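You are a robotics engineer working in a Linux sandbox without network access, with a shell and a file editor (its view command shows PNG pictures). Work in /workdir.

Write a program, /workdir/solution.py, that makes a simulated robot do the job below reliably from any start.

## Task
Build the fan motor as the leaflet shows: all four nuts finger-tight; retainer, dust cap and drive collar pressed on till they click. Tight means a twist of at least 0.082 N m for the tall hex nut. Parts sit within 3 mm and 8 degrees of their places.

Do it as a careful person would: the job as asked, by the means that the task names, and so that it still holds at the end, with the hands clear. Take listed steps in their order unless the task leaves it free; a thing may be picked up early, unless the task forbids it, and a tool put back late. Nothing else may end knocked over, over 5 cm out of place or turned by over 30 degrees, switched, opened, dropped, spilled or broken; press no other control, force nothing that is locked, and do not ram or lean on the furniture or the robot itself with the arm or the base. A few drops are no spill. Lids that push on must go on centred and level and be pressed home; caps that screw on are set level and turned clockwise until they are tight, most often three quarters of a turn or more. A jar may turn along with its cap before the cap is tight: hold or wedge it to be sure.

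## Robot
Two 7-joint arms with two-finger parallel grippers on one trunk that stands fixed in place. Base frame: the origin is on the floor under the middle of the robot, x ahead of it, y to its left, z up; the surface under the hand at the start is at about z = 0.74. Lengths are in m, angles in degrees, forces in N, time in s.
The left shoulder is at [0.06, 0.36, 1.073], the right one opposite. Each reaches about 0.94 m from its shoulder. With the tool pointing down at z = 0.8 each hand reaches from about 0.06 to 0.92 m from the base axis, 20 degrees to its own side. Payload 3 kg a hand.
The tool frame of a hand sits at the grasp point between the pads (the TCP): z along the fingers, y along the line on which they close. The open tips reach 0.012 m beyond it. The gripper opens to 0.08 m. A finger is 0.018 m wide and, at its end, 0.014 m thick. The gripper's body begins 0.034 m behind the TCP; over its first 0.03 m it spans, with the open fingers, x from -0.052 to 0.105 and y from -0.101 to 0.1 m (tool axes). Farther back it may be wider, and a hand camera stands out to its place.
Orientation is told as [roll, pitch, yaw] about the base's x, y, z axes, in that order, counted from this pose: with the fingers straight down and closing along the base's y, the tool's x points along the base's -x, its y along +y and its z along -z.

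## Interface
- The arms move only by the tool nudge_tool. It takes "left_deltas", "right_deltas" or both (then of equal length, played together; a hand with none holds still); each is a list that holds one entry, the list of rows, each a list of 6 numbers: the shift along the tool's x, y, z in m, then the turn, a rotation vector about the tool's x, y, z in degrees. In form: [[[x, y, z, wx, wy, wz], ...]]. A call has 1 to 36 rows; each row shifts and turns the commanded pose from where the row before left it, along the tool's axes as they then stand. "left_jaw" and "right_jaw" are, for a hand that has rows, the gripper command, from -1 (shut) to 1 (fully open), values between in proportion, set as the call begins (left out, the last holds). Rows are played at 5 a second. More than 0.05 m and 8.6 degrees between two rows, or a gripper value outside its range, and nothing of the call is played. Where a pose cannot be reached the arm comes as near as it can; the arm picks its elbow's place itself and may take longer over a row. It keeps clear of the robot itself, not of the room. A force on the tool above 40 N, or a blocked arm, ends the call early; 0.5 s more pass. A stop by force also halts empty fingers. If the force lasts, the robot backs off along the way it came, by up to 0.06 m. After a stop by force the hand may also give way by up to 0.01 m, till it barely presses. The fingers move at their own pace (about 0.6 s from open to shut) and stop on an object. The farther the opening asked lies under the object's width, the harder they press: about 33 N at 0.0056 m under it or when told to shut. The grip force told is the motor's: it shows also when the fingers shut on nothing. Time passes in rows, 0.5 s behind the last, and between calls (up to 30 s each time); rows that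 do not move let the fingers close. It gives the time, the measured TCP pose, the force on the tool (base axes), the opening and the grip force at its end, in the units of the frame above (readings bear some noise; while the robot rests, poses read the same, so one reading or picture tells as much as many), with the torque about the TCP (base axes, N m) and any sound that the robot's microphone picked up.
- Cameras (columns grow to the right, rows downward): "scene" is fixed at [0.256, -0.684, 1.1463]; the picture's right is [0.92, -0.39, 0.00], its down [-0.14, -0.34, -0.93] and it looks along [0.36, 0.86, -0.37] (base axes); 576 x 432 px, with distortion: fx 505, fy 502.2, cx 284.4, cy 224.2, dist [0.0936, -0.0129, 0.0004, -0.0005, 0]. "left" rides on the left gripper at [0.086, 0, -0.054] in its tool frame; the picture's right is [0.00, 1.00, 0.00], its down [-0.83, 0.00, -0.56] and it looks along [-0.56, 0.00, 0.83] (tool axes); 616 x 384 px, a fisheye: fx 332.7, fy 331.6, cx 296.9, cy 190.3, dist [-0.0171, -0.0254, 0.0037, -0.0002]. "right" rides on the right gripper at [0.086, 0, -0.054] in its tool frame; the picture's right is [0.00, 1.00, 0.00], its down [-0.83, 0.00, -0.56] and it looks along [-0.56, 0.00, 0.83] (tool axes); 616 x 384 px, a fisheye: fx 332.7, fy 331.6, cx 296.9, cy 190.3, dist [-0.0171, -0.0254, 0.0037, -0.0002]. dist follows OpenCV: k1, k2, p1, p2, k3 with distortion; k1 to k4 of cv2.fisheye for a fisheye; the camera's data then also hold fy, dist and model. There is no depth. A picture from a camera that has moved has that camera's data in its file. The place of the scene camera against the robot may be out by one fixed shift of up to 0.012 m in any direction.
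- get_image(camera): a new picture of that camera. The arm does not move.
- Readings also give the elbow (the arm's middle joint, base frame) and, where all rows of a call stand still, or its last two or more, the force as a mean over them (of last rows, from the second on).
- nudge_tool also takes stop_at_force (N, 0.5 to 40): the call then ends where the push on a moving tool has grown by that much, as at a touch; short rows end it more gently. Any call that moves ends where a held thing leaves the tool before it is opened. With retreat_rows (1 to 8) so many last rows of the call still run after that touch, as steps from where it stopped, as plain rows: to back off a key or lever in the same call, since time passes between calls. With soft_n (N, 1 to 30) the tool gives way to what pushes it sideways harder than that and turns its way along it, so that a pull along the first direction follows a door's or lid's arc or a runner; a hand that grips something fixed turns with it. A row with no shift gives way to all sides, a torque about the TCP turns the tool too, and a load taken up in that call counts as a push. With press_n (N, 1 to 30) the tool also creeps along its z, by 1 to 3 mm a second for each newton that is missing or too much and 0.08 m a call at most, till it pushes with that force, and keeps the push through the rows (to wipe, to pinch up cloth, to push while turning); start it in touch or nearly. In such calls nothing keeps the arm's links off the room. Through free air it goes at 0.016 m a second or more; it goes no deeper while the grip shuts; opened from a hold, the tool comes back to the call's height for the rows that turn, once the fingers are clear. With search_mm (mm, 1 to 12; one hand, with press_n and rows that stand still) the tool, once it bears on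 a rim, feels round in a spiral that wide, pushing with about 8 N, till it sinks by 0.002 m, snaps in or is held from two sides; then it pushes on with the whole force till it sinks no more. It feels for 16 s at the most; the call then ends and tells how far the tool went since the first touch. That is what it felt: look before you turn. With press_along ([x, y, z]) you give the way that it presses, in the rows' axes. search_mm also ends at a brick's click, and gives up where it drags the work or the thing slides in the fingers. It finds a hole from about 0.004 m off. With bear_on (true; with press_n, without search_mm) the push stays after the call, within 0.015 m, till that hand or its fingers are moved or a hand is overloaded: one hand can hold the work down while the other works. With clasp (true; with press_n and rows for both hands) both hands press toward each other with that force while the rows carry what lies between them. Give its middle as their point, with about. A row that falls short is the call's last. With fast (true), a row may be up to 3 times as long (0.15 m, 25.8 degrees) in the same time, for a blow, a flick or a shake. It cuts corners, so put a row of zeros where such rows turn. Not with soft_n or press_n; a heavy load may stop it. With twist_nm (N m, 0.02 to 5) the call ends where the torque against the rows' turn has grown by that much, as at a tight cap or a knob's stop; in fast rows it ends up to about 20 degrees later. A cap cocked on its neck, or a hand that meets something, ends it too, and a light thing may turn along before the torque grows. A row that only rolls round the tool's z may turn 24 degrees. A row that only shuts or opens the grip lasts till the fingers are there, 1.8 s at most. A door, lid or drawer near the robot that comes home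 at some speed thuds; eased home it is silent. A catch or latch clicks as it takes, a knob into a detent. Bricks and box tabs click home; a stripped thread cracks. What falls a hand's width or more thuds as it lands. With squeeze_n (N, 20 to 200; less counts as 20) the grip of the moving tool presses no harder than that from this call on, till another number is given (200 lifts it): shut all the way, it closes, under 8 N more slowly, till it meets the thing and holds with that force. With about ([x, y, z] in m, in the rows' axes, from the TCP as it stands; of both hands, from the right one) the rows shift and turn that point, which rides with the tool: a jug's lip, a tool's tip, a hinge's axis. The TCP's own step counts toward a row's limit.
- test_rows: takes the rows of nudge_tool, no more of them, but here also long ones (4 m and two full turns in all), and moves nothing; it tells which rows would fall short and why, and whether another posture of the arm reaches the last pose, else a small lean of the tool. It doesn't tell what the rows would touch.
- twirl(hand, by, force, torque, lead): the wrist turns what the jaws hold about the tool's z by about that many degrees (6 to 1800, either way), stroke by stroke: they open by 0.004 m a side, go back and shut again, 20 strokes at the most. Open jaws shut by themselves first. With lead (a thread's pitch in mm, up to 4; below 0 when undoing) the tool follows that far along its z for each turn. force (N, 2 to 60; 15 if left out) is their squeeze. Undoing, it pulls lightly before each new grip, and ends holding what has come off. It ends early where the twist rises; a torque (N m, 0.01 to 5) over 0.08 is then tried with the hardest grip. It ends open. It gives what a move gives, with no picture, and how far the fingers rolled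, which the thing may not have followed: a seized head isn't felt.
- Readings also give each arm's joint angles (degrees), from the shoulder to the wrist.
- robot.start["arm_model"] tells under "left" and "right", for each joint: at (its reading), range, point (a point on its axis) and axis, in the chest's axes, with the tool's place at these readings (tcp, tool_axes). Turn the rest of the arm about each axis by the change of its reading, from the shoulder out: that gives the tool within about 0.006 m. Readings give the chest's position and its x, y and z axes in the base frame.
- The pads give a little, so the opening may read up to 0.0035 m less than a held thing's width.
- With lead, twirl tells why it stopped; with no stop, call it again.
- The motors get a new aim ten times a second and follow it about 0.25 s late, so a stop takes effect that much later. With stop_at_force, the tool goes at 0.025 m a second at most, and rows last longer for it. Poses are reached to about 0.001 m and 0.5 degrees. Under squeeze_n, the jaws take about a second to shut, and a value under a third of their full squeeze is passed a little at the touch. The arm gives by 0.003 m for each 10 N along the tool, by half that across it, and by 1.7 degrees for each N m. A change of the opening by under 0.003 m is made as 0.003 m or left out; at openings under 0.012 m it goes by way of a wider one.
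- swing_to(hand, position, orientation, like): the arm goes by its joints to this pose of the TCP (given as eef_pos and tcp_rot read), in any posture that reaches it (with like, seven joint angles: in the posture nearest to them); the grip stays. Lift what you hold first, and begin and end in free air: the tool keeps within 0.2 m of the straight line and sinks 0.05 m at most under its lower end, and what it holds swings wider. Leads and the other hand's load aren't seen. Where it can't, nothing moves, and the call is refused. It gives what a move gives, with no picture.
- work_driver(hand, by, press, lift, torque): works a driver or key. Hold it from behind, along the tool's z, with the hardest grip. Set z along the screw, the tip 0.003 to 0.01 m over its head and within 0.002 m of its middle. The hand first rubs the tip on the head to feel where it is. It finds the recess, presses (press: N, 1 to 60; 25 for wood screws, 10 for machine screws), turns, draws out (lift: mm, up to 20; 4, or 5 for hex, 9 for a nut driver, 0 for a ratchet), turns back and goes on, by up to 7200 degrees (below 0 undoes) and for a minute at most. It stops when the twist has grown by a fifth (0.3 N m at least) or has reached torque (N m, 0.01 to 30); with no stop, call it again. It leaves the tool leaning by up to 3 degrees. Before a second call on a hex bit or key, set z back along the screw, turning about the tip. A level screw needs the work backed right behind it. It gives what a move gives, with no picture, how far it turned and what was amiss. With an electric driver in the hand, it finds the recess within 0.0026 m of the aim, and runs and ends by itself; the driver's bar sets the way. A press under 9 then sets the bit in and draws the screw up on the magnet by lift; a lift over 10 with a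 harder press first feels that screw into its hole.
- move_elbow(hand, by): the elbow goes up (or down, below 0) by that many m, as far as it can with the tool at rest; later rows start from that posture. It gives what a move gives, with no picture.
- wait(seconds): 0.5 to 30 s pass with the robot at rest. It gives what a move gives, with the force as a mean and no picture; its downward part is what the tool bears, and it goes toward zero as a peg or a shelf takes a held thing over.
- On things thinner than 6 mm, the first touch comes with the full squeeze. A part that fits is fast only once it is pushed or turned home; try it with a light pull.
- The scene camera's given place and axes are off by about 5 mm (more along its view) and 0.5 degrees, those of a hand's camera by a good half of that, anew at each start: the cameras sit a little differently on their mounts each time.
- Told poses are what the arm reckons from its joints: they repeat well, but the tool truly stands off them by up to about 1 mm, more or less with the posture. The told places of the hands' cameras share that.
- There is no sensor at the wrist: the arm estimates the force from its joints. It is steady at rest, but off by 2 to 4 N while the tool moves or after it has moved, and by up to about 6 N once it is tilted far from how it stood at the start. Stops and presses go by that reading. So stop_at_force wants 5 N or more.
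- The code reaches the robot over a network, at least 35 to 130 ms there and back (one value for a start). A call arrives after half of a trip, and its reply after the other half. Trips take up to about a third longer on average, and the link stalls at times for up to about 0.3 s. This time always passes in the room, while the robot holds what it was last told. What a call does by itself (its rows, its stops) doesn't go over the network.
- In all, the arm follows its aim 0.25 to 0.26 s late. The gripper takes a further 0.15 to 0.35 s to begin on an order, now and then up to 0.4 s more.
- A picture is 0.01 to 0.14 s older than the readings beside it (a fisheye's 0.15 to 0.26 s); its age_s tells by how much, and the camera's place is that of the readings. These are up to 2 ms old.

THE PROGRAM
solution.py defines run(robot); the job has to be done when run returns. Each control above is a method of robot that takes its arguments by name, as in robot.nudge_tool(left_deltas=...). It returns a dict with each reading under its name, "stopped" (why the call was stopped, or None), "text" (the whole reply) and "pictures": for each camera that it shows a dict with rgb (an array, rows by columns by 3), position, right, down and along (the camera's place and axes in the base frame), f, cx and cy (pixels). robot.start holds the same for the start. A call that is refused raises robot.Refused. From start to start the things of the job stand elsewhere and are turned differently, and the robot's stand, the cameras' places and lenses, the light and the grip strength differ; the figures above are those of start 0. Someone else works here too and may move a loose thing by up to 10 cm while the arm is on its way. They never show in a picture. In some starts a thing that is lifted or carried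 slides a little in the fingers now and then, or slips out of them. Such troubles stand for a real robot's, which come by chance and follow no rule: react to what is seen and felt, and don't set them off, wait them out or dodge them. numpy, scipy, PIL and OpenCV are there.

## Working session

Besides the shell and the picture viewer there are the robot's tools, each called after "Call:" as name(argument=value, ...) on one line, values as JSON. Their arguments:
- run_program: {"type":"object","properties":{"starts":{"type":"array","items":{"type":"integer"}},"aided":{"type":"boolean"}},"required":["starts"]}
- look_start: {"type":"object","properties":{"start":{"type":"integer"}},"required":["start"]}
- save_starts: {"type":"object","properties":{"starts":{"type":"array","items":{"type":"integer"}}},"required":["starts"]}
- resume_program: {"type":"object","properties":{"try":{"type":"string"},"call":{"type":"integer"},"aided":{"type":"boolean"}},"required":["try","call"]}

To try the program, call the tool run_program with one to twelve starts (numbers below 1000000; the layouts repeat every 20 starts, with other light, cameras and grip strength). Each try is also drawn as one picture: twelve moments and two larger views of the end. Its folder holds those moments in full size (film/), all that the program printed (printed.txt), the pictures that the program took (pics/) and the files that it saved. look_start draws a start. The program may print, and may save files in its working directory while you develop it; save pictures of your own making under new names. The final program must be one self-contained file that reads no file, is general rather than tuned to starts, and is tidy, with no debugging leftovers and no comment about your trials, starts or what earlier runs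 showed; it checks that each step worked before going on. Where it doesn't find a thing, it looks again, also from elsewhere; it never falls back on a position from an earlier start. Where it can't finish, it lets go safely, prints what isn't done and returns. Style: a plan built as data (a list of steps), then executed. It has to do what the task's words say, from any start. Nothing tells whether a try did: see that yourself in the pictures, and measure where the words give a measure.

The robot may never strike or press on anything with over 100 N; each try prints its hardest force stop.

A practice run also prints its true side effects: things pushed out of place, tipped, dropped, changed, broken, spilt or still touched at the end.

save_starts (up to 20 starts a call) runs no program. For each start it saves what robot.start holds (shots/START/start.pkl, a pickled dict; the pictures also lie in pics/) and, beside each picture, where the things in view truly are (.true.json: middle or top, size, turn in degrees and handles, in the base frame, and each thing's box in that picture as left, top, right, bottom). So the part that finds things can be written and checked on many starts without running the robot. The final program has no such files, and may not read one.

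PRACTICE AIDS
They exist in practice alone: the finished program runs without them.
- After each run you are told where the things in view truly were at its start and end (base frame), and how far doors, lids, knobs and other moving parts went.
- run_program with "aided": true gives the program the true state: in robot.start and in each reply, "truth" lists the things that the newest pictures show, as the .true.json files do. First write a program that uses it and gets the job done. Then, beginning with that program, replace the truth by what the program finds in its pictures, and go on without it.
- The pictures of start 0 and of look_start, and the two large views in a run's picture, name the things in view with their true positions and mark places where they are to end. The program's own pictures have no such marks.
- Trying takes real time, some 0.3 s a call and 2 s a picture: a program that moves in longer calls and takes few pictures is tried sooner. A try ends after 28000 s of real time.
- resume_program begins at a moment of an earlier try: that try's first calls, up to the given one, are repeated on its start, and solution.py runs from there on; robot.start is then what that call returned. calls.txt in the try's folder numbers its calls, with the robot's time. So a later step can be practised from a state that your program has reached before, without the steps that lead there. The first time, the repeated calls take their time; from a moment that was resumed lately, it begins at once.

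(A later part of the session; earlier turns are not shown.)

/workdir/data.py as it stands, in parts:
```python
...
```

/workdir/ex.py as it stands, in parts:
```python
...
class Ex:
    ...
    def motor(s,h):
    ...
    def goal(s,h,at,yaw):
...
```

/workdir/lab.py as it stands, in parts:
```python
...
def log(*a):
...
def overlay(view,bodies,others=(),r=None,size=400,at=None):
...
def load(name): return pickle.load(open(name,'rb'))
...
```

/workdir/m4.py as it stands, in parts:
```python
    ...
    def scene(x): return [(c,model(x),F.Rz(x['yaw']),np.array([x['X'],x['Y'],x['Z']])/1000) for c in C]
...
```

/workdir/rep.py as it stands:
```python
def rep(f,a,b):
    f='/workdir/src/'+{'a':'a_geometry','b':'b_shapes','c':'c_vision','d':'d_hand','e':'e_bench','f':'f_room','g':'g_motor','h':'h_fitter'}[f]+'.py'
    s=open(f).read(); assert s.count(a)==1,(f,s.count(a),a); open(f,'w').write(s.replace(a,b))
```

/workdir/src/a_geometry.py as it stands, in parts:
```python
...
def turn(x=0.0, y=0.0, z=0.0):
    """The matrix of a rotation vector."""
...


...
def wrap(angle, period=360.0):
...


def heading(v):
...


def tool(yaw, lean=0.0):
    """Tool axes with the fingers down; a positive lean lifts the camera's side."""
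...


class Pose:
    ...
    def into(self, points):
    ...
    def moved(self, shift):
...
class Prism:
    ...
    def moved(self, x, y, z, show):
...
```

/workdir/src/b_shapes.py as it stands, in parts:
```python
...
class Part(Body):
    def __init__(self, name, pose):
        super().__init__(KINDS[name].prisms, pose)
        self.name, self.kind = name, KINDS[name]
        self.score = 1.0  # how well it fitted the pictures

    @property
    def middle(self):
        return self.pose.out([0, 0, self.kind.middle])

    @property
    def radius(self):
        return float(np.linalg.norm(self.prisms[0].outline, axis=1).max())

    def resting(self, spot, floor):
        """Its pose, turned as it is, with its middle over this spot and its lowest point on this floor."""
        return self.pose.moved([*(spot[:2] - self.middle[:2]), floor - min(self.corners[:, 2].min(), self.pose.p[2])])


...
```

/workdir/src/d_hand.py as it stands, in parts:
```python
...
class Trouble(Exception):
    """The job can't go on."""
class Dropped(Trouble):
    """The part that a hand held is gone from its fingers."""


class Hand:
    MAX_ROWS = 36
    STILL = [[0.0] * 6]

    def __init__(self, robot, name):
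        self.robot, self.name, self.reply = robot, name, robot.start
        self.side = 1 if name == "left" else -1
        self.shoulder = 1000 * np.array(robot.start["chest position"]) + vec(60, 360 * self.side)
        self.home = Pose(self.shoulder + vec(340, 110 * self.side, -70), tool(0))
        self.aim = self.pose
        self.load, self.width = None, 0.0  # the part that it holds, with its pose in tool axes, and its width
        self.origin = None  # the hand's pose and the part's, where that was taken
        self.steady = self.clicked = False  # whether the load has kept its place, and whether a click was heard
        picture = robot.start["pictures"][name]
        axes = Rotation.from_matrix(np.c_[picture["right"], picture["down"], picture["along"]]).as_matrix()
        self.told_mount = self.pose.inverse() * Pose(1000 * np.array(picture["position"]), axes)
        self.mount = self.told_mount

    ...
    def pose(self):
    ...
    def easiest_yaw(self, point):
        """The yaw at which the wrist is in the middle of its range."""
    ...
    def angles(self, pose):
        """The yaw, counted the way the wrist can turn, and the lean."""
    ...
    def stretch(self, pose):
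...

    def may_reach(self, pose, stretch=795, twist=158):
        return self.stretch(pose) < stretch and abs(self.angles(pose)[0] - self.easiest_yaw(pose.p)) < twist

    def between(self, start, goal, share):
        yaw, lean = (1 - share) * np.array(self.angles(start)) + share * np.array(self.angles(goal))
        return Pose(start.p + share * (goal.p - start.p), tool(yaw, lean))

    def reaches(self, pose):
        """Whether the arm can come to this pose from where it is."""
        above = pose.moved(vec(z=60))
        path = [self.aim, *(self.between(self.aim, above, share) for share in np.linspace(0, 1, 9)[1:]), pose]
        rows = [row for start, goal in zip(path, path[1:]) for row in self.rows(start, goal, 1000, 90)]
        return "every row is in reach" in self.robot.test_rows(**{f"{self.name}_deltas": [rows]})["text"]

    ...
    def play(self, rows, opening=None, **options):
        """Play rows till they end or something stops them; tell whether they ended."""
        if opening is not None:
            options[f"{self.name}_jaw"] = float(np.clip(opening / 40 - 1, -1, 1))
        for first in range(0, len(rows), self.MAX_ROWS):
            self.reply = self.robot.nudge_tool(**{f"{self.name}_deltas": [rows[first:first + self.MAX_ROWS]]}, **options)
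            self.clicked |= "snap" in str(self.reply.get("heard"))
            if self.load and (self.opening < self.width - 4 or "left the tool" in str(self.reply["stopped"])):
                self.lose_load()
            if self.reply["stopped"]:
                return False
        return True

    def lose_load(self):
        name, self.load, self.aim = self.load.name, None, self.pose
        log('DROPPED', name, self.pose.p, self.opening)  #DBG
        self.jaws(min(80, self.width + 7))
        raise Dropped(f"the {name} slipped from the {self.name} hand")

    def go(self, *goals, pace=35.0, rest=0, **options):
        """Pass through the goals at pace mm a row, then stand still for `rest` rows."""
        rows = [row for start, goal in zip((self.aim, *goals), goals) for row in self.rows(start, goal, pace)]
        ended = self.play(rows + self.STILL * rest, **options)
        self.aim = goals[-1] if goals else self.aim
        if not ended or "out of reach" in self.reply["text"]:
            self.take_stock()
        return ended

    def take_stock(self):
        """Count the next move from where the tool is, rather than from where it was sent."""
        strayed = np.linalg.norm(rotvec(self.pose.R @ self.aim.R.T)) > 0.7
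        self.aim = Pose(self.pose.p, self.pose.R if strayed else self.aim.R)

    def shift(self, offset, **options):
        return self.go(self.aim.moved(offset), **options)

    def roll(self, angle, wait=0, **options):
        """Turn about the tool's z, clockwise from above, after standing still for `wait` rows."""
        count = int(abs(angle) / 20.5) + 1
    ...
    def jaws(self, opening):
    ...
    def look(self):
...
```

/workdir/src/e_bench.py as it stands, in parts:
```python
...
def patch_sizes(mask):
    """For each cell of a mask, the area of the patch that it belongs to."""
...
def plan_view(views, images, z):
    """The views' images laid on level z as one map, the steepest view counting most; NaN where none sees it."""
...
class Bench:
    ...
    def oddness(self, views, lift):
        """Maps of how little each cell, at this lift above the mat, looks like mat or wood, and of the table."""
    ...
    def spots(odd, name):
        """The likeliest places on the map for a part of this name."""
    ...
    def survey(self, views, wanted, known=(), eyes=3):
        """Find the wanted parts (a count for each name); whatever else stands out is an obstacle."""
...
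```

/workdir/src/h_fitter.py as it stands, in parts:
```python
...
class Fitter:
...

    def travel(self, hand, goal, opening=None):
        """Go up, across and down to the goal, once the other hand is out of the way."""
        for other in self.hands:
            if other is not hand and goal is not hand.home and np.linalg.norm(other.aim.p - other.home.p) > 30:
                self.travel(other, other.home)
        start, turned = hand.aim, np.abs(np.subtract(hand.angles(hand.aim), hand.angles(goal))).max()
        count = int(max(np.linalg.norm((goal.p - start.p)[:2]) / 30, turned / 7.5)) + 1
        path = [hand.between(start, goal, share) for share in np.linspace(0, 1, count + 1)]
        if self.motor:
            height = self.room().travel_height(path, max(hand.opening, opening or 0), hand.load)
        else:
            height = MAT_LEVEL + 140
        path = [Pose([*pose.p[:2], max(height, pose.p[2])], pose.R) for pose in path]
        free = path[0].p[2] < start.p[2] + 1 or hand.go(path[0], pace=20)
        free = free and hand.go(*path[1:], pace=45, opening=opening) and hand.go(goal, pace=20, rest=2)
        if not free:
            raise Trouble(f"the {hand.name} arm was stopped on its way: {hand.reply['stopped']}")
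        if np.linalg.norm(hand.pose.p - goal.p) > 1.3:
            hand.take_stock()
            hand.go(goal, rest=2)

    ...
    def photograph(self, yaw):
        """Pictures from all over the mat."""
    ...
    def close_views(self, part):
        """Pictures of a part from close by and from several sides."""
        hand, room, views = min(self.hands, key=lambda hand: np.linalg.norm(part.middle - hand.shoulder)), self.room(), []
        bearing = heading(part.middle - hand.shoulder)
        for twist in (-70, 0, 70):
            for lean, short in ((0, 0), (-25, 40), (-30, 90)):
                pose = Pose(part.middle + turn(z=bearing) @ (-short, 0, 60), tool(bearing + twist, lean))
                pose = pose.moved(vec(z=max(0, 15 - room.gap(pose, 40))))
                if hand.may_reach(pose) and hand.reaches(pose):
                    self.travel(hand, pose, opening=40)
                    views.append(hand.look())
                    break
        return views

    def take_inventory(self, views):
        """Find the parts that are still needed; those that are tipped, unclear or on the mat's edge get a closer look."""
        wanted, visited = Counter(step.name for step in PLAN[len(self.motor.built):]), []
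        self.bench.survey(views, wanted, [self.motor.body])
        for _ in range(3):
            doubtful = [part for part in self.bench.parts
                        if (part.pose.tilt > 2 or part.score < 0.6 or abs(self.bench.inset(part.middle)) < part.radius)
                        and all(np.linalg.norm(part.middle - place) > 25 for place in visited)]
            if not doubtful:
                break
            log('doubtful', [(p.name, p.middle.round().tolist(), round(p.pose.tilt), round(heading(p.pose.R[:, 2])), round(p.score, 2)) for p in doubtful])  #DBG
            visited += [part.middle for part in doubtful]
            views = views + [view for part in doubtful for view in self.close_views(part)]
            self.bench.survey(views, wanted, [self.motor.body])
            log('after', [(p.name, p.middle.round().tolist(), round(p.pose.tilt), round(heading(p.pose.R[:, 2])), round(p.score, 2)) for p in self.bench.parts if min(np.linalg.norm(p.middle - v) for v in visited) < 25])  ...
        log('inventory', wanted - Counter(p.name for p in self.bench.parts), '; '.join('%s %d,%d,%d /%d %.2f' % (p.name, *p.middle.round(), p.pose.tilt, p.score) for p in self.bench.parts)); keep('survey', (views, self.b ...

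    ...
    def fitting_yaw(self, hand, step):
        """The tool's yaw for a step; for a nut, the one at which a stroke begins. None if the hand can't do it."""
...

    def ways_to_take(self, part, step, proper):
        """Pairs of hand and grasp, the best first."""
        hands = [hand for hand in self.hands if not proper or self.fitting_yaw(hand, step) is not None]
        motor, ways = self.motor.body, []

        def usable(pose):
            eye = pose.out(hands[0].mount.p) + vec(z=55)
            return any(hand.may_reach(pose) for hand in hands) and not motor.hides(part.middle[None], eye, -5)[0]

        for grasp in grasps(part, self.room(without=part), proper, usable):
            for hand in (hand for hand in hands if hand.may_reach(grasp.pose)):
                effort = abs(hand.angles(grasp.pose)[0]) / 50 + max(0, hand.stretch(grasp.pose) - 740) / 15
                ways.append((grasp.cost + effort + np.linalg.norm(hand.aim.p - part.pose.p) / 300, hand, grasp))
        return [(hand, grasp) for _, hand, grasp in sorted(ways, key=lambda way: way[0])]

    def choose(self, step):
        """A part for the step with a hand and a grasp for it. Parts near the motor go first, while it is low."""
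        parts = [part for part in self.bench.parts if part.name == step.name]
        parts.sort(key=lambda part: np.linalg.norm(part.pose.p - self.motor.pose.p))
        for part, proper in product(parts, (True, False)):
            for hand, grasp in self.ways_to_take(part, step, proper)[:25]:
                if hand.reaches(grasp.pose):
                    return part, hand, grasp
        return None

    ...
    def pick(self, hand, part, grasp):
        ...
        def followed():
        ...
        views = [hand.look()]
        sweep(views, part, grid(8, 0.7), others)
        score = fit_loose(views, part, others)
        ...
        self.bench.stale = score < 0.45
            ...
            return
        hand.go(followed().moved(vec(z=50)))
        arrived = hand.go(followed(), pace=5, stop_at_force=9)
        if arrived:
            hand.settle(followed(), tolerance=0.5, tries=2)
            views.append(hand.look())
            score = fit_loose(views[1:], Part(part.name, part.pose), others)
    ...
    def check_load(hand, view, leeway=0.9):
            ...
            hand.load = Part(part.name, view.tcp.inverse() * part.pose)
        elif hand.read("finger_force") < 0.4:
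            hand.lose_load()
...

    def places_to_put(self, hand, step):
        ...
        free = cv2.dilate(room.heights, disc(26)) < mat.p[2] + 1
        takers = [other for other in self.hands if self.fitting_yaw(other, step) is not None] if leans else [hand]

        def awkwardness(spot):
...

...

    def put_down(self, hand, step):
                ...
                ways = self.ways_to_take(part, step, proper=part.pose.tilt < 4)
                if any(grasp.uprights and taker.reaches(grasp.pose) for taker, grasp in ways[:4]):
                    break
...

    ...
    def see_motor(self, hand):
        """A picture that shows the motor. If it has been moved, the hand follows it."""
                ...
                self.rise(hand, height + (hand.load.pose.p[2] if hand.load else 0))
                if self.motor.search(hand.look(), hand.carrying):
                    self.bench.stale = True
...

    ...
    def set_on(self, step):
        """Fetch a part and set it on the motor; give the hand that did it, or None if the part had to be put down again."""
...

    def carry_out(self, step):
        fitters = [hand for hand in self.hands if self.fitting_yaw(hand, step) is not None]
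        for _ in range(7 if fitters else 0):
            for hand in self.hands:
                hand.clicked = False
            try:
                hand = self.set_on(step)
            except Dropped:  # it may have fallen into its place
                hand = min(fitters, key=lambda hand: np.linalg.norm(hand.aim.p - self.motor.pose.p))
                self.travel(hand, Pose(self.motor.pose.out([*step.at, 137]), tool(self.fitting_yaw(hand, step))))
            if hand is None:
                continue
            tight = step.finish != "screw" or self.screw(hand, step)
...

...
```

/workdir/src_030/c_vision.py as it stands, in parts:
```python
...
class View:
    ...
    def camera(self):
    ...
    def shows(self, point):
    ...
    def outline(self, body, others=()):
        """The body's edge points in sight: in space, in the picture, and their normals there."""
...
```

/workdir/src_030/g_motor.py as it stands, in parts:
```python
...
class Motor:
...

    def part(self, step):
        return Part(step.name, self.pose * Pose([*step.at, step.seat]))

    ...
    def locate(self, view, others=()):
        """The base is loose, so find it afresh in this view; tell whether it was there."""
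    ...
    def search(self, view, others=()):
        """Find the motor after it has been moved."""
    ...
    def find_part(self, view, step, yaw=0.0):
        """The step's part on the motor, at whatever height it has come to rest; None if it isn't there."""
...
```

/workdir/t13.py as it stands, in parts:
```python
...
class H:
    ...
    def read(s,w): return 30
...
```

```bash
cd /workdir && cp -r src src_031 && python3 - <<'EOF'
from rep import rep
# ---- hand
rep('d','''        self.home = Pose(self.shoulder + vec(340, 110 * self.side, -70), tool(0))
        self.aim = self.pose
''','''        self.home = Pose(self.shoulder + vec(400, 140 * self.side, -70), tool(0))
        self.aim, self.missed = self.pose, []  # where it was last sent, and the grasps that it failed to get to
''')
rep('d','''    def may_reach(self, pose, stretch=795, twist=158):
        return self.stretch(pose) < stretch and abs(self.angles(pose)[0] - self.easiest_yaw(pose.p)) < twist
''','''    def may_reach(self, pose, stretch=795, twist=158):
        """A quick guess at whether the pose is neither too near, too far, nor beyond the turn of the wrist."""
        cramped = np.linalg.norm((pose.out([0, 0, -210]) - self.shoulder)[:2]) < 320
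        tried = any(np.linalg.norm(pose.p - other.p) < 12 and np.linalg.norm(pose.R - other.R) < 0.3 for other in self.missed)
        return not (cramped or tried) and self.stretch(pose) < stretch and abs(self.angles(pose)[0] - self.easiest_yaw(pose.p)) < twist
''')
rep('d','''        above = pose.moved(vec(z=60))
''','''        above = pose.moved(vec(z=110))
''')
rep('d','''            if self.load and (self.opening < self.width - 4 or "left the tool" in str(self.reply["stopped"])):
''','''            if self.load and (self.opening < self.width - 7 or "left the tool" in str(self.reply["stopped"]) and self.slack):
''')
rep('d','''    @property
    def carried(self):''','''    @property
    def slack(self):
        return self.read("finger_force") < 0.4

    @property
    def twisted(self):
        """Whether the upper arm has wound itself up against the shoulder, which spoils the reach."""
        return abs(self.read("joint angles")[2]) > 55

    @property
    def carried(self):''')
rep('d','''            self.take_stock()
        return ended
''','''            self.take_stock()
        if self.load and "left the tool" in str(self.reply["stopped"]):  # it is still there: a soft part gave way
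            return self.go(*goals[-1:], pace=pace, rest=rest, **{key: options[key] for key in options.keys() - {"opening"}})
        return ended

    def untwist(self):
        """Swing the elbow back into the upright plane through shoulder and hand, which has to be at home."""
        bearing = self.side * float(heading(self.home.p - self.shoulder))
        with suppress(self.robot.Refused):
            self.reply = self.robot.swing_to(hand=self.name, position=(self.home.p / 1000).tolist(), orientation=[0, 0, 0],
                                             like=[-bearing, -20, 0, 145, 0, 55, -bearing])
        self.take_stock()
''')
rep('h','''        elif hand.read("finger_force") < 0.4:''','''        elif hand.slack:''')
# ---- travel
rep('h','''    def travel(self, hand, goal, opening=None):
        """Go up, across and down to the goal, once the other hand is out of the way."""
        for other in self.hands:
            if other is not hand and goal is not hand.home and np.linalg.norm(other.aim.p - other.home.p) > 30:
                self.travel(other, other.home)
        start, turned''','''    def make_way(self, hand):
        """Send the other hand home."""
        for other in self.hands:
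            if other is not hand and np.linalg.norm(other.aim.p - other.home.p) > 30:
                self.travel(other, other.home)

    def reaches(self, hand, pose):
        self.make_way(hand)
        return hand.reaches(pose)

    @staticmethod
    def go_freely(hand, *goals, **options):
        if not hand.go(*goals, **options):
            raise Trouble(f"the {hand.name} arm was stopped on its way: {hand.reply['stopped']}")

    def cross(self, hand, goal, opening=None):
        """Go up and across till the hand is over the goal."""
        start, turned''')
rep('h','''        free = path[0].p[2] < start.p[2] + 1 or hand.go(path[0], pace=20)
        free = free and hand.go(*path[1:], pace=45, opening=opening) and hand.go(goal, pace=20, rest=2)
        if not free:
            raise Trouble(f"the {hand.name} arm was stopped on its way: {hand.reply['stopped']}")
        if np''','''        if path[0].p[2] > start.p[2] + 1:
            self.go_freely(hand, path[0], pace=20)
        self.go_freely(hand, *path[1:], pace=45, opening=opening)

    def travel(self, hand, goal, opening=None):
        """Go up, across and down to the goal, once the other hand is out of the way."""
        if goal is not hand.home:
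            self.make_way(hand)
        self.cross(hand, goal, opening)
        if hand.twisted or np.linalg.norm((hand.pose.p - goal.p)[:2]) > 6:
            log('UNTWIST', hand.name, hand.read('joint angles'), hand.pose.p - goal.p)  #DBG
            self.cross(hand, hand.home)
            hand.untwist()
            self.cross(hand, goal)
            log('untwisted', hand.read('joint angles'), hand.pose.p - goal.p)  #DBG
        self.go_freely(hand, goal, pace=20, rest=2)
        if np''')
rep('h','''                if hand.may_reach(pose) and hand.reaches(pose):''','''                if hand.may_reach(pose) and self.reaches(hand, pose):''')
rep('h','''        parts.sort(key=lambda part: np.linalg.norm(part.pose.p - self.motor.pose.p))''','''        parts.sort(key=lambda part: (part.score < 0.55, np.linalg.norm(part.pose.p - self.motor.pose.p)))''')
rep('h','''                if hand.reaches(grasp.pose):
                    return part''','''                if self.reaches(hand, grasp.pose):
                    return part''')
rep('h','''        arrived = hand.go(followed(), pace=5, stop_at_force=9)
        if arrived:
''','''        arrived = hand.go(followed(), pace=5, stop_at_force=9) and np.linalg.norm(hand.pose.p - followed().p) < 4
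        if not arrived:
            hand.missed.append(grasp.pose)
        else:
''')
rep('h','''                if any(grasp.uprights and taker.reaches(grasp.pose) for taker, grasp in ways[:4]):''','''                if any(grasp.uprights and (taker is not hand or hand.reaches(grasp.pose)) for taker, grasp in ways[:4]):''')
EOF
cat t14.py; grep -n "inventory\|doubtful\|^after" runs/031_start22/log.txt | cut -c1-900 | head; ls runs/031_start22/*.pkl
```

```text
"""offline: play through the fetch planning of a layout"""
from data import *
import lab
from multiprocessing import Pool
cv2.setNumThreads(1)
class FR: start=load('shots/0/start.pkl')
def one(k):
    out=[]; t=time.time()
    lab.log=lambda *a:None
    d=load(f'v/s{k}.pkl'); B=Bench(*find_mat(d['views'],748)); B.survey(d['views'],{n:K.count for n,K in KINDS.items()})
    base=next(p for p in B.parts if p.name=='base'); B.parts.remove(base)
    F=Fitter(FR); F.bench=B; F.motor=Motor(Pose(base.pose.p,turn(z=wrap(base.pose.yaw,180))))
    for h in F.hands:
        h.reaches=lambda pose,h=h: h.stretch(pose)<778 and h.stretch(pose.moved(vec(z=60)))<785
        h.go=lambda *g,h=h,**k: True
        h.shift=h.jaws=lambda *a,**k: True
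    F.ease=lambda h:None
    def travel(h,goal,opening=None): h.aim=goal
    F.travel=travel
    def pick(h,part,g):
        h.aim=g.pose; h.load=Part(part.name,g.pose.inverse()*part.pose); h.width=g.width; h.origin=g.pose,part; h.steady=True; B.remove(part); B.stale=False
        if not g.proper: out.append(f'{part.name}/{part.pose.tilt:.0f} {h.name[0]}{"" if g.uprights else "!"}')
    F.pick=pick
    F.photograph=lambda y:None; F.take_inventory=lambda v:None
    for step in PLAN:
        try: h=F.fetch(step); h.load=None; h.aim=Pose(F.motor.pose.out([0,0,137]),tool(0))
        except Trouble as e: out.append('FAIL '+str(e)+str([(p.middle.round(),round(p.pose.tilt)) for p in B.parts if p.name==step.name]))
        F.motor.built.append(step)
    return f'{k} {time.time()-t:.0f}s '+'; '.join(out)
if __name__=='__main__':
    with Pool(2) as P:
        for r in P.imap(one,[int(a) for a in sys.argv[1:]] or range(20)): print(r,flush=True)
64:doubtful [('stator', [799.0, -211.0, 773.0], 0, 33, np.float64(0.89)), ('rotor', [934.0, 476.0, 768.0], 0, -55, np.float64(0.41)), ('felt ring', [568.0, -447.0, 748.0], 28, -94, np.float64(0.85)), ('spacer', [693.0, 335.0, 754.0], 0, -141, np.float64(0.9))]
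101:after [('stator', [799.0, -211.0, 772.0], 0, 178, np.float64(0.85)), ('felt ring', [568.0, -447.0, 748.0], 27, -90, np.float64(0.73)), ('spacer', [693.0, 335.0, 754.0], 0, -137, np.float64(0.88))]
102:inventory Counter({'rotor': 1}) stator 799,-211,772 /0 0.85; bell 676,-200,758 /0 0.68; cap 803,-363,753 /0 0.89; retainer 756,13,753 /0 0.74; collar 517,-73,753 /0 0.92; felt ring 513,35,752 /0 0.92; washer 547,250,757 /0 0.79; felt ring 568,-447,748 /26 0.73; bush 597,-133,755 /0 0.94; sleeve 728,-247,757 /0 0.91; sleeve 762,-409,757 /0 0.88; spacer 693,335,754 /0 0.88; sleeve 805,-281,757 /0 0.86; nut 570,-344,754 /0 0.80; sleeve 794,-89,757 /0 0.80; bush 788,-34,755 /0 0.79; nut 759,-304,754 /0 0.78; nut 656,-426,754 /0 0.75; nut 579,-216,754 /0 0.68
runs/031_start22/ck0.pkl
runs/031_start22/ck1.pkl
runs/031_start22/ck2.pkl
runs/031_start22/slide1.pkl
runs/031_start22/slide2.pkl
runs/031_start22/survey1.pkl
```

```bash
cd /workdir && cat > t18.py <<'EOF'
from lab import *
views,B,M=load('runs/031_start22/survey1.pkl')
low,inset=B.oddness(views,6)
rgb=plan_view(views,[v.rgb.astype(np.float32) for v in views],B.mat.p[2])
im=np.nan_to_num(rgb).clip(0,255).astype(np.uint8)
clutter=patch_sizes((low > 0.55) & (inset < -20)) > 6000
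o=np.dstack([low*255,low*255*~clutter,(inset>-170)*80]).astype(np.uint8)
cv2.imwrite('x.png',cv2.resize(np.vstack([im[::-1,::-1],o[::-1,::-1]])[:,:,::-1],None,fx=0.7,fy=0.7,interpolation=cv2.INTER_AREA))
print(B.mat.p,B.half,len(views))
print([s for s in B.spots(low*(inset>-170),'rotor')])
EOF
python3 t18.py; python3 - <<'EOF'
import json,glob
for f in glob.glob('/workdir/shots/2/pics/*scene.true.json'):
    for t in json.load(open(f)) if isinstance(json.load(open(f)),list) else json.load(open(f)).get('things',[]):
        if 'rotor' in str(t): print(t)
EOF
```

```text
[651.5  -49.5  747.52] [174. 389.] 27
[array([757.,  13.]), array([ 803., -363.]), array([516.,  36.]), array([860.,  74.]), array([516., -70.]), array([980., 196.]), array([883.,  71.]), array([743., 436.]), array([743., 476.]), array([ 981., -440.]), array([671., -95.]), array([671.,  -5.]), array([671., 188.]), array([ 800., -190.]), array([ 886., -246.]), array([700., -95.]), array([ 662., -183.]), array([ 695., -184.]), array([ 695., -215.]), array([701.,  -5.]), array([685., 213.]), array([ 942., -443.]), array([551., 253.]), array([ 803., -230.]), array([ 662., -215.])]
{'name': 'motor rotor', 'centre': [0.889, 0.072, 0.753], 'size': [0.033, 0.033, 0.107], 'yaw': 85.0, 'tilt': 100, 'foot_top_z': [0.726, 0.78], 'box': [297, 201, 338, 216]}
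```

View /workdir/x.png

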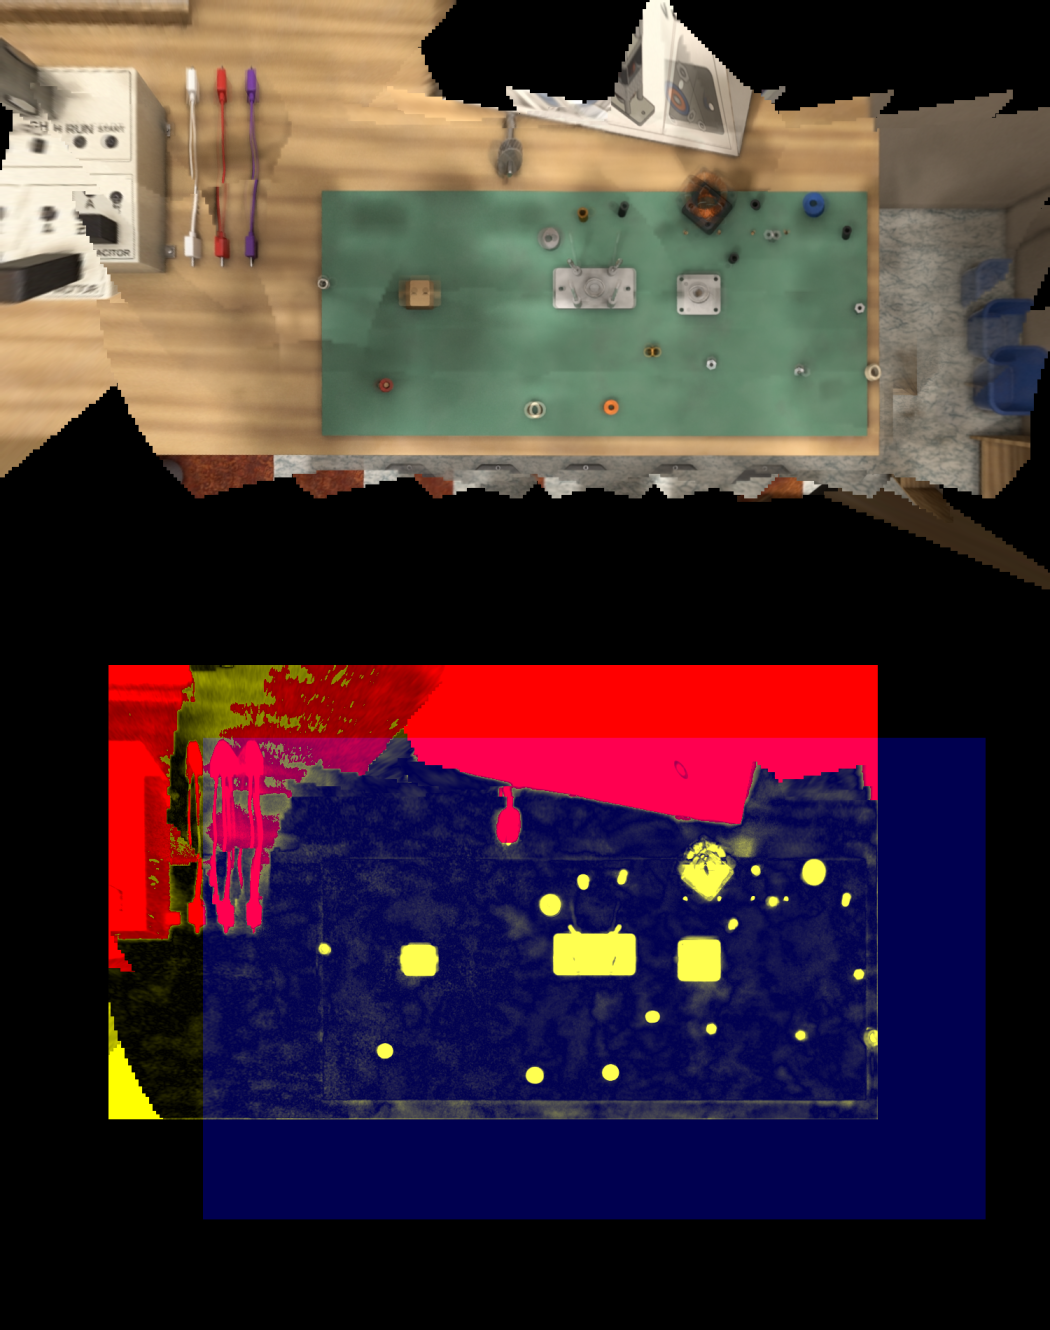

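```bash
cd /workdir && python3 - <<'EOF'
from rep import rep
rep('e','''self.spots(chart if upright else chart * ~clutter, name)''','''self.spots(chart if upright or name == "rotor" else chart * ~clutter, name)''')
rep('g','''    def find_part(self, view, step, yaw=0.0):''','''    def find_part(self, view, step):''')
rep('g','''        part.pose = Pose(part.pose.p, turn(z=yaw) @ part.pose.R)
        found = []
        for highest in (1.5, max(step.drop, *step.gates, step.seat + 3) - step.seat):
            trial = Part(step.name, part.pose)
''','''        found, yaws = [], (0, 15, 30, 45) if step.name == "nut" else (0,)
        for highest, yaw in product((1.5, max(step.drop, *step.gates, step.seat + 3) - step.seat), yaws):
            trial = Part(step.name, Pose(part.pose.p, turn(z=yaw) @ part.pose.R))
''')
rep('g','''[round(s, 2) for s, _ in found]''','''[round(float(s), 2) for s, _ in found]''')
rep('h','''        part = self.motor.find_part(self.see_motor(hand), step, hand.pose.yaw - self.motor.pose.yaw if step.name == "nut" else 0)
''','''        part = self.motor.find_part(self.see_motor(hand), step)
''')
rep('h','''            view, yaw = self.see_motor(hand), self.fitting_yaw(hand, step)
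            nut = self.motor.find_part(view, step, yaw - self.motor.pose.yaw)
''','''            nut, yaw = self.motor.find_part(self.see_motor(hand), step), self.fitting_yaw(hand, step)
''')
EOF
cat > t18.py <<'EOF'
from lab import *
import lab
lab.log=lambda *a:None
views,B,M=load('runs/031_start22/survey1.pkl')
t=time.time()
B.survey(views,Counter(s.name for s in PLAN),[M.body])
print(time.time()-t,[(p.name,p.middle.round(),round(p.pose.tilt),round(heading(p.pose.R[:,2])),round(p.score,2)) for p in B.parts if p.name=='rotor'],len(B.parts))
p=[p for p in B.parts if p.name=='rotor'][0]
vs=sorted((v for v in views if v.shows(p.middle)),key=lambda v:np.linalg.norm(v.camera.p-p.middle))[:3]
cv2.imwrite('x.png',np.hstack([overlay(v,[p]) for v in vs])[:,:,::-1])
# nuts: new find_part against the stored result
import re
n=0;bad=[];t=time.time()
for f in sorted(glob.glob('runs/031_start[23][2789]/vw/*_find.pkl')):
    v,b,o=load(f); p=b[0]
    if p.name!='nut': continue
    body=o[0]; M=Motor(body.pose); at=M.pose.into(p.pose.p)[:2]
    k=next(i for i,s in enumerate(PLAN) if s.name=='nut' and np.linalg.norm(np.subtract(s.at,at))<5); M.built=PLAN[:k]
    lab.show=lambda *a:None
    q=M.find_part(v,PLAN[k]); n+=1
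    if q is None or abs(wrap(q.pose.yaw-p.pose.yaw,60))>2 or abs(q.pose.p[2]-p.pose.p[2])>0.3: print(f[9:],None if q is None else (round(wrap(q.pose.yaw-p.pose.yaw,60),1),round(q.pose.p[2]-p.pose.p[2],2)))
print(n,(time.time()-t)/n)
EOF
python3 t18.py | head -40
```

```text
22.06905245780945 [('rotor', array([864.,  74., 757.]), 100, -3, np.float64(0.7))] 20
start27/vw/1048_find.pkl (np.float64(22.1), np.float64(0.21))
start27/vw/1197_find.pkl (np.float64(-19.0), np.float64(0.02))
start27/vw/746_find.pkl (np.float64(-15.3), np.float64(-0.01))
start27/vw/879_find.pkl (np.float64(-2.0), np.float64(0.04))
start28/vw/852_find.pkl None
start28/vw/854_find.pkl None
start29/vw/1093_find.pkl (np.float64(24.5), np.float64(0.33))
start29/vw/1581_find.pkl (np.float64(-7.4), np.float64(-0.13))
start29/vw/1592_find.pkl (np.float64(21.4), np.float64(0.29))
start29/vw/1833_find.pkl (np.float64(-7.5), np.float64(-0.06))
start29/vw/774_find.pkl (np.float64(20.8), np.float64(-0.07))
start29/vw/947_find.pkl (np.float64(22.8), np.float64(-0.17))
start32/vw/856_find.pkl (np.float64(-25.8), np.float64(-0.28))
start37/vw/1119_find.pkl (np.float64(12.1), np.float64(-0.03))
start37/vw/643_find.pkl (np.float64(-21.4), np.float64(-0.05))
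start37/vw/794_find.pkl (np.float64(18.3), np.float64(-0.19))
start38/vw/1090_find.pkl (np.float64(-19.0), np.float64(-0.29))
start38/vw/788_find.pkl (np.float64(-5.6), np.float64(-0.09))
start39/vw/1220_find.pkl (np.float64(-19.9), np.float64(-0.04))
start39/vw/1361_find.pkl (np.float64(-2.0), np.float64(0.03))
start39/vw/1397_find.pkl (np.float64(12.4), np.float64(0.0))
start39/vw/1572_find.pkl (np.float64(-28.3), np.float64(0.08))
start39/vw/1593_find.pkl None
start39/vw/1595_find.pkl None
start39/vw/1731_find.pkl None
start39/vw/1733_find.pkl None
163 0.1006238197256451
```

View /workdir/x.png

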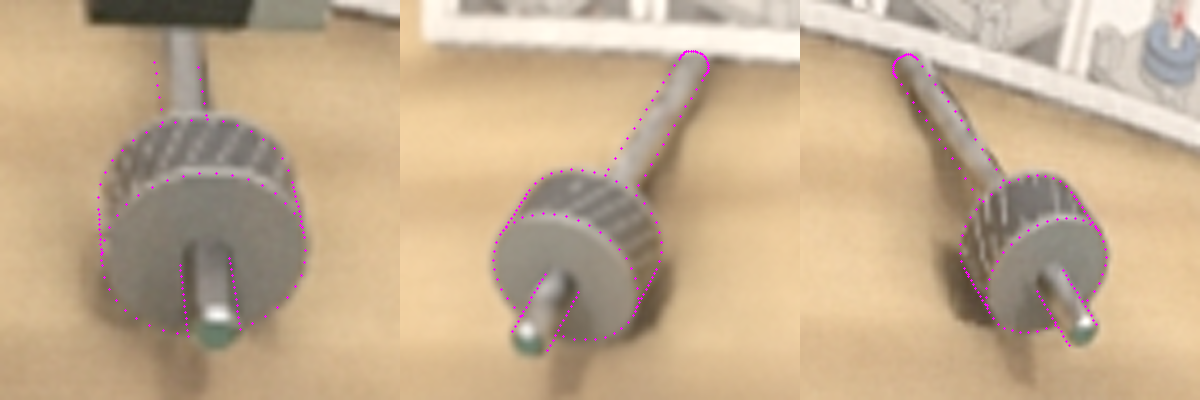

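```bash
cd /workdir && python3 - <<'EOF'
from rep import rep
rep('d','''    """The part that a hand held is gone from its fingers."""
''','''    """The part that a hand held is gone from its fingers."""

    def __init__(self, part):
        super().__init__(f"the {part.name} slipped from the fingers")
        self.part = part
''')
rep('d','''        name, self.load, self.aim = self.load.name, None, self.pose
        log('DROPPED', name, self.pose.p, self.opening)  #DBG
        self.jaws(min(80, self.width + 7))
        raise Dropped(f"the {name} slipped from the {self.name} hand")
''','''        part, self.load, self.aim = self.carried, None, self.pose
        log('DROPPED', part.name, self.pose.p, self.opening)  #DBG
        self.jaws(min(80, self.width + 7))
        raise Dropped(part)
''')
rep('h','''    def carry_out(self, step):
        fitters = [hand for hand in self.hands if self.fitting_yaw(hand, step) is not None]
        for _ in range(7 if fitters else 0):
            for hand in self.hands:
                hand.clicked = False
            try:
                hand = self.set_on(step)
            except Dropped:  # it may have fallen into its place
                hand = min(fitters, key=lambda hand: np.linalg.norm(hand.aim.p - self.motor.pose.p))
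                self.travel(hand, Pose(self.motor.pose.out([*step.at, 137]), tool(self.fitting_yaw(hand, step))))
            if hand is None:
''','''    def look_for(self, dropped, step):
        """Look for a part that has slipped. If it may have fallen into its place, give a hand that hovers there."""
        self.take_inventory(self.photograph(0))
        loose = sum(part.name == step.name and part.score > 0.55 for part in self.bench.parts)
        if loose >= self.motor.wanted[step.name] or np.linalg.norm(self.motor.pose.into(dropped.pose.p)[:2] - step.at) > 12:
            return None
        hand = self.fitters(step)[0]
        self.travel(hand, Pose(self.motor.pose.out([*step.at, 137]), tool(self.fitting_yaw(hand, step))))
        return hand

    def carry_out(self, step):
        for _ in range(12 if self.fitters(step) else 0):
            for hand in self.hands:
                hand.clicked = False
            try:
                hand = self.set_on(step)
            except Dropped as slip:
                hand = self.look_for(slip.part, step)
            if hand is None:
''')
rep('h','''    def ways_to_take(self, part, step, proper):
        """Pairs of hand and grasp, the best first."""
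        hands = [hand for hand in self.hands if not proper or self.fitting_yaw(hand, step) is not None]
        motor, ways = self.motor.body, []
''','''    def fitters(self, step):
        return [hand for hand in self.hands if self.fitting_yaw(hand, step) is not None]

    def ways_to_take(self, part, step, proper):
        """Pairs of hand and grasp, the best first."""
        hands, motor, ways = self.fitters(step) if proper else self.hands, self.motor.body, []
''')
rep('h','''        takers = [other for other in self.hands if self.fitting_yaw(other, step) is not None] if leans else [hand]
''','''        takers = self.fitters(step) if leans else [hand]
''')
rep('h','''        wanted, visited = Counter(step.name for step in PLAN[len(self.motor.built):]), []
''','''        wanted, visited = self.motor.wanted, []
''')
rep('g','''    def part(self, step):''','''    @property
    def wanted(self):
        """How many parts of each name are still to go on."""
        return Counter(step.name for step in PLAN[len(self.built):])

    def part(self, step):''')
rep('h','''                if self.motor.search(hand.look(), hand.carrying):''','''                hand.shift(35 * hand.aim.R[:, 0], rest=3)
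                if self.motor.search(hand.look(), hand.carrying):''')
EOF
cat > t19.py <<'EOF'
from lab import *
import lab
lab.log=lambda *a:None
rng=np.random.default_rng(0)
for f in ['runs/031_start39/survey1.pkl','runs/031_start39/survey3.pkl','runs/031_start39/survey5.pkl','runs/031_start39/survey9.pkl','runs/031_start34/survey2.pkl']:
    views,B,M=load(f); true=M.pose
    vs=[v for v in views if v.shows(true.p) and np.linalg.norm((v.tcp.p-true.p)[:2])<130][:3]
    for v in vs:
        a=rng.uniform(0,6.3); M.pose=Pose(true.p+rng.uniform(30,100)*vec(np.cos(a),np.sin(a)),turn(z=true.yaw+rng.uniform(-30,30)))
        t=time.time(); first=M.locate(v); ok=first or M.search(v)
        print(f[9:],len(M.built),(true.p-v.tcp.p).round(),first,ok,(M.pose.p-true.p).round(1),round(wrap(M.pose.yaw-true.yaw),1),'%.1fs'%(time.time()-t))
EOF
python3 t19.py
```

```text
start39/survey1.pkl 0 [ 122.    2. -152.] False False [29.7  0.6  0. ] -87.5 3.9s
start39/survey1.pkl 0 [  12.    2. -152.] False True [ 0.1 -0.2 -0. ] 0.1 3.6s
start39/survey3.pkl 6 [ 120.    1. -152.] False True [44. 43.  0.] 42.9 4.0s
start39/survey3.pkl 6 [  10.    1. -153.] False True [-0. -0.  0.] 0.1 4.0s
start39/survey5.pkl 6 [ 120.    1. -152.] False True [ 0.7 -1.4  0. ] 0.1 5.3s
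start39/survey5.pkl 6 [  10.    0. -152.] False True [ 0. -1.  0.] 0.0 7.1s
start39/survey5.pkl 6 [ -80.   -0. -152.] False False [-23.6  -4.    0. ] -48.3 6.3s
start39/survey9.pkl 17 [ 116.   -2. -153.] True True [55.7 52.3  0. ] 4.0 0.1s
start39/survey9.pkl 17 [   7.   -2. -153.] False True [0.3 0.  0. ] -0.2 8.1s
start34/survey2.pkl 3 [ 120.   -0. -151.] False True [ 90.7 -56.6   0. ] 84.9 4.0s
start34/survey2.pkl 3 [  10.   -0. -151.] False True [0.1 0.4 0. ] -0.1 6.9s
```

```bash
cd /workdir && grep -h "^motor" runs/031_*/log.txt | awk '{print $2}' | sort -n | uniq -c | head -22 | tr '\n' ' '; echo; cat > t19.py <<'EOF'
from lab import *
import lab
L=[]
lab.log=lambda *a:L.append(a)
rng=np.random.default_rng(0)
for f in ['runs/031_start39/survey1.pkl','runs/031_start39/survey3.pkl','runs/031_start39/survey5.pkl','runs/031_start39/survey9.pkl','runs/031_start34/survey2.pkl']:
    views,B,M=load(f); true=M.pose
    vs=[v for v in views if v.shows(true.p) and np.linalg.norm((v.tcp.p-true.p)[:2])<130][:3]
    for v in vs:
        r=[]
        for k in range(25):
            a=rng.uniform(0,6.3); M.pose=Pose(true.p+rng.uniform(20,100)*vec(np.cos(a),np.sin(a)),turn(z=true.yaw+rng.uniform(-30,30)))
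            L.clear(); M.locate(v)
            if np.linalg.norm(L[-1][2]-true.p)>4: r.append((max(float(l[1]) for l in L),len(v.outline(M.body)[0])))
        M.pose=true; L.clear(); M.locate(v)
        print(f[9:],len(M.built),(true.p-v.tcp.p).round(),'true',L[0][1],len(v.outline(M.body)[0]),sorted(r)[::-1][:5])
EOF
python3 t19.py
```

```text
      1 0.24       1 0.46       3 0.47       1 0.48       1 0.49       4 0.51       4 0.52       2 0.53       7 0.54      14 0.55       6 0.56      15 0.57      14 0.58      11 0.59      13 0.6      19 0.61      13 0.62      21 0.63      16 0.64      20 0.65      22 0.66      18 0.67 
start39/survey1.pkl 0 [ 122.    2. -152.] true 0.84 171 [(0.41, 107), (0.37, 213), (0.36, 205), (0.35, 36), (0.33, 190)]
start39/survey1.pkl 0 [  12.    2. -152.] true 0.71 405 [(0.28, 365), (0.19, 404), (0.17, 331), (0.16, 409), (0.16, 405)]
start39/survey3.pkl 6 [ 120.    1. -152.] true 0.66 98 [(0.59, 123), (0.58, 109), (0.52, 140), (0.52, 129), (0.51, 125)]
start39/survey3.pkl 6 [  10.    1. -153.] true 0.76 351 [(0.31, 331), (0.25, 336), (0.25, 334), (0.25, 333), (0.24, 354)]
start39/survey5.pkl 6 [ 120.    1. -152.] true 0.81 230 [(0.6, 169), (0.48, 128), (0.39, 241), (0.35, 221), (0.34, 256)]
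start39/survey5.pkl 6 [  10.    0. -152.] true 0.75 355 [(0.31, 361), (0.31, 336), (0.29, 347), (0.24, 345), (0.24, 255)]
start39/survey5.pkl 6 [ -80.   -0. -152.] true 0.82 192 [(0.46, 175), (0.42, 183), (0.42, 94), (0.42, 53), (0.41, 64)]
start39/survey9.pkl 17 [ 116.   -2. -153.] true 0.66 119 [(0.49, 98), (0.43, 133), (0.38, 128), (0.36, 141), (0.35, 186)]
start39/survey9.pkl 17 [   7.   -2. -153.] true 0.65 323 [(0.27, 337), (0.26, 331), (0.24, 352), (0.22, 364), (0.21, 362)]
start34/survey2.pkl 3 [ 120.   -0. -151.] true 0.81 168 [(0.5, 95), (0.46, 50), (0.35, 145), (0.34, 56), (0.33, 151)]
start34/survey2.pkl 3 [  10.   -0. -151.] true 0.84 405 [(0.32, 398), (0.28, 406), (0.28, 396), (0.27, 397), (0.24, 401)]
```

```bash
cd /workdir && grep -n "^hover 0.[0-4]" runs/03[01]_*/log.txt | cut -c1-110 | head -30; grep -n -A3 "^motor 0.[0-3]" runs/03[01]_*/log.txt | cut -c1-150 | head
```

```text
runs/030_start2/log.txt:439:hover 0.17 [10.08 -9.   -0.  ] [ 0.   -0.   -1.23]
runs/030_start5/log.txt:1063:hover 0.39 [-7.45 -0.73  0.  ] [-0.    0.   -1.09]
runs/031_start34/log.txt:225:hover 0.19 [-8.14  4.9   0.  ] [ 0.    0.   -0.06]
runs/031_start38/log.txt:229:hover 0.25 [-2.89 -1.05  0.  ] [-0.    0.   -0.19]
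runs/031_start39/log.txt:544:hover 0.49 [-0.29 -0.82 -0.  ] [0.   0.   0.32]
runs/031_start35/log.txt:1116:motor 0.24 [536.24 -49.59 748.12] -1.09
runs/031_start35/log.txt-1117-motor 0.77 [542.49 -54.8  748.12] -2.51
runs/031_start35/log.txt-1118-find nut [0.44, 0.84] [ 23.33 -23.16  70.5 ] -26.2
runs/031_start35/log.txt-1119-   [ov04]
```

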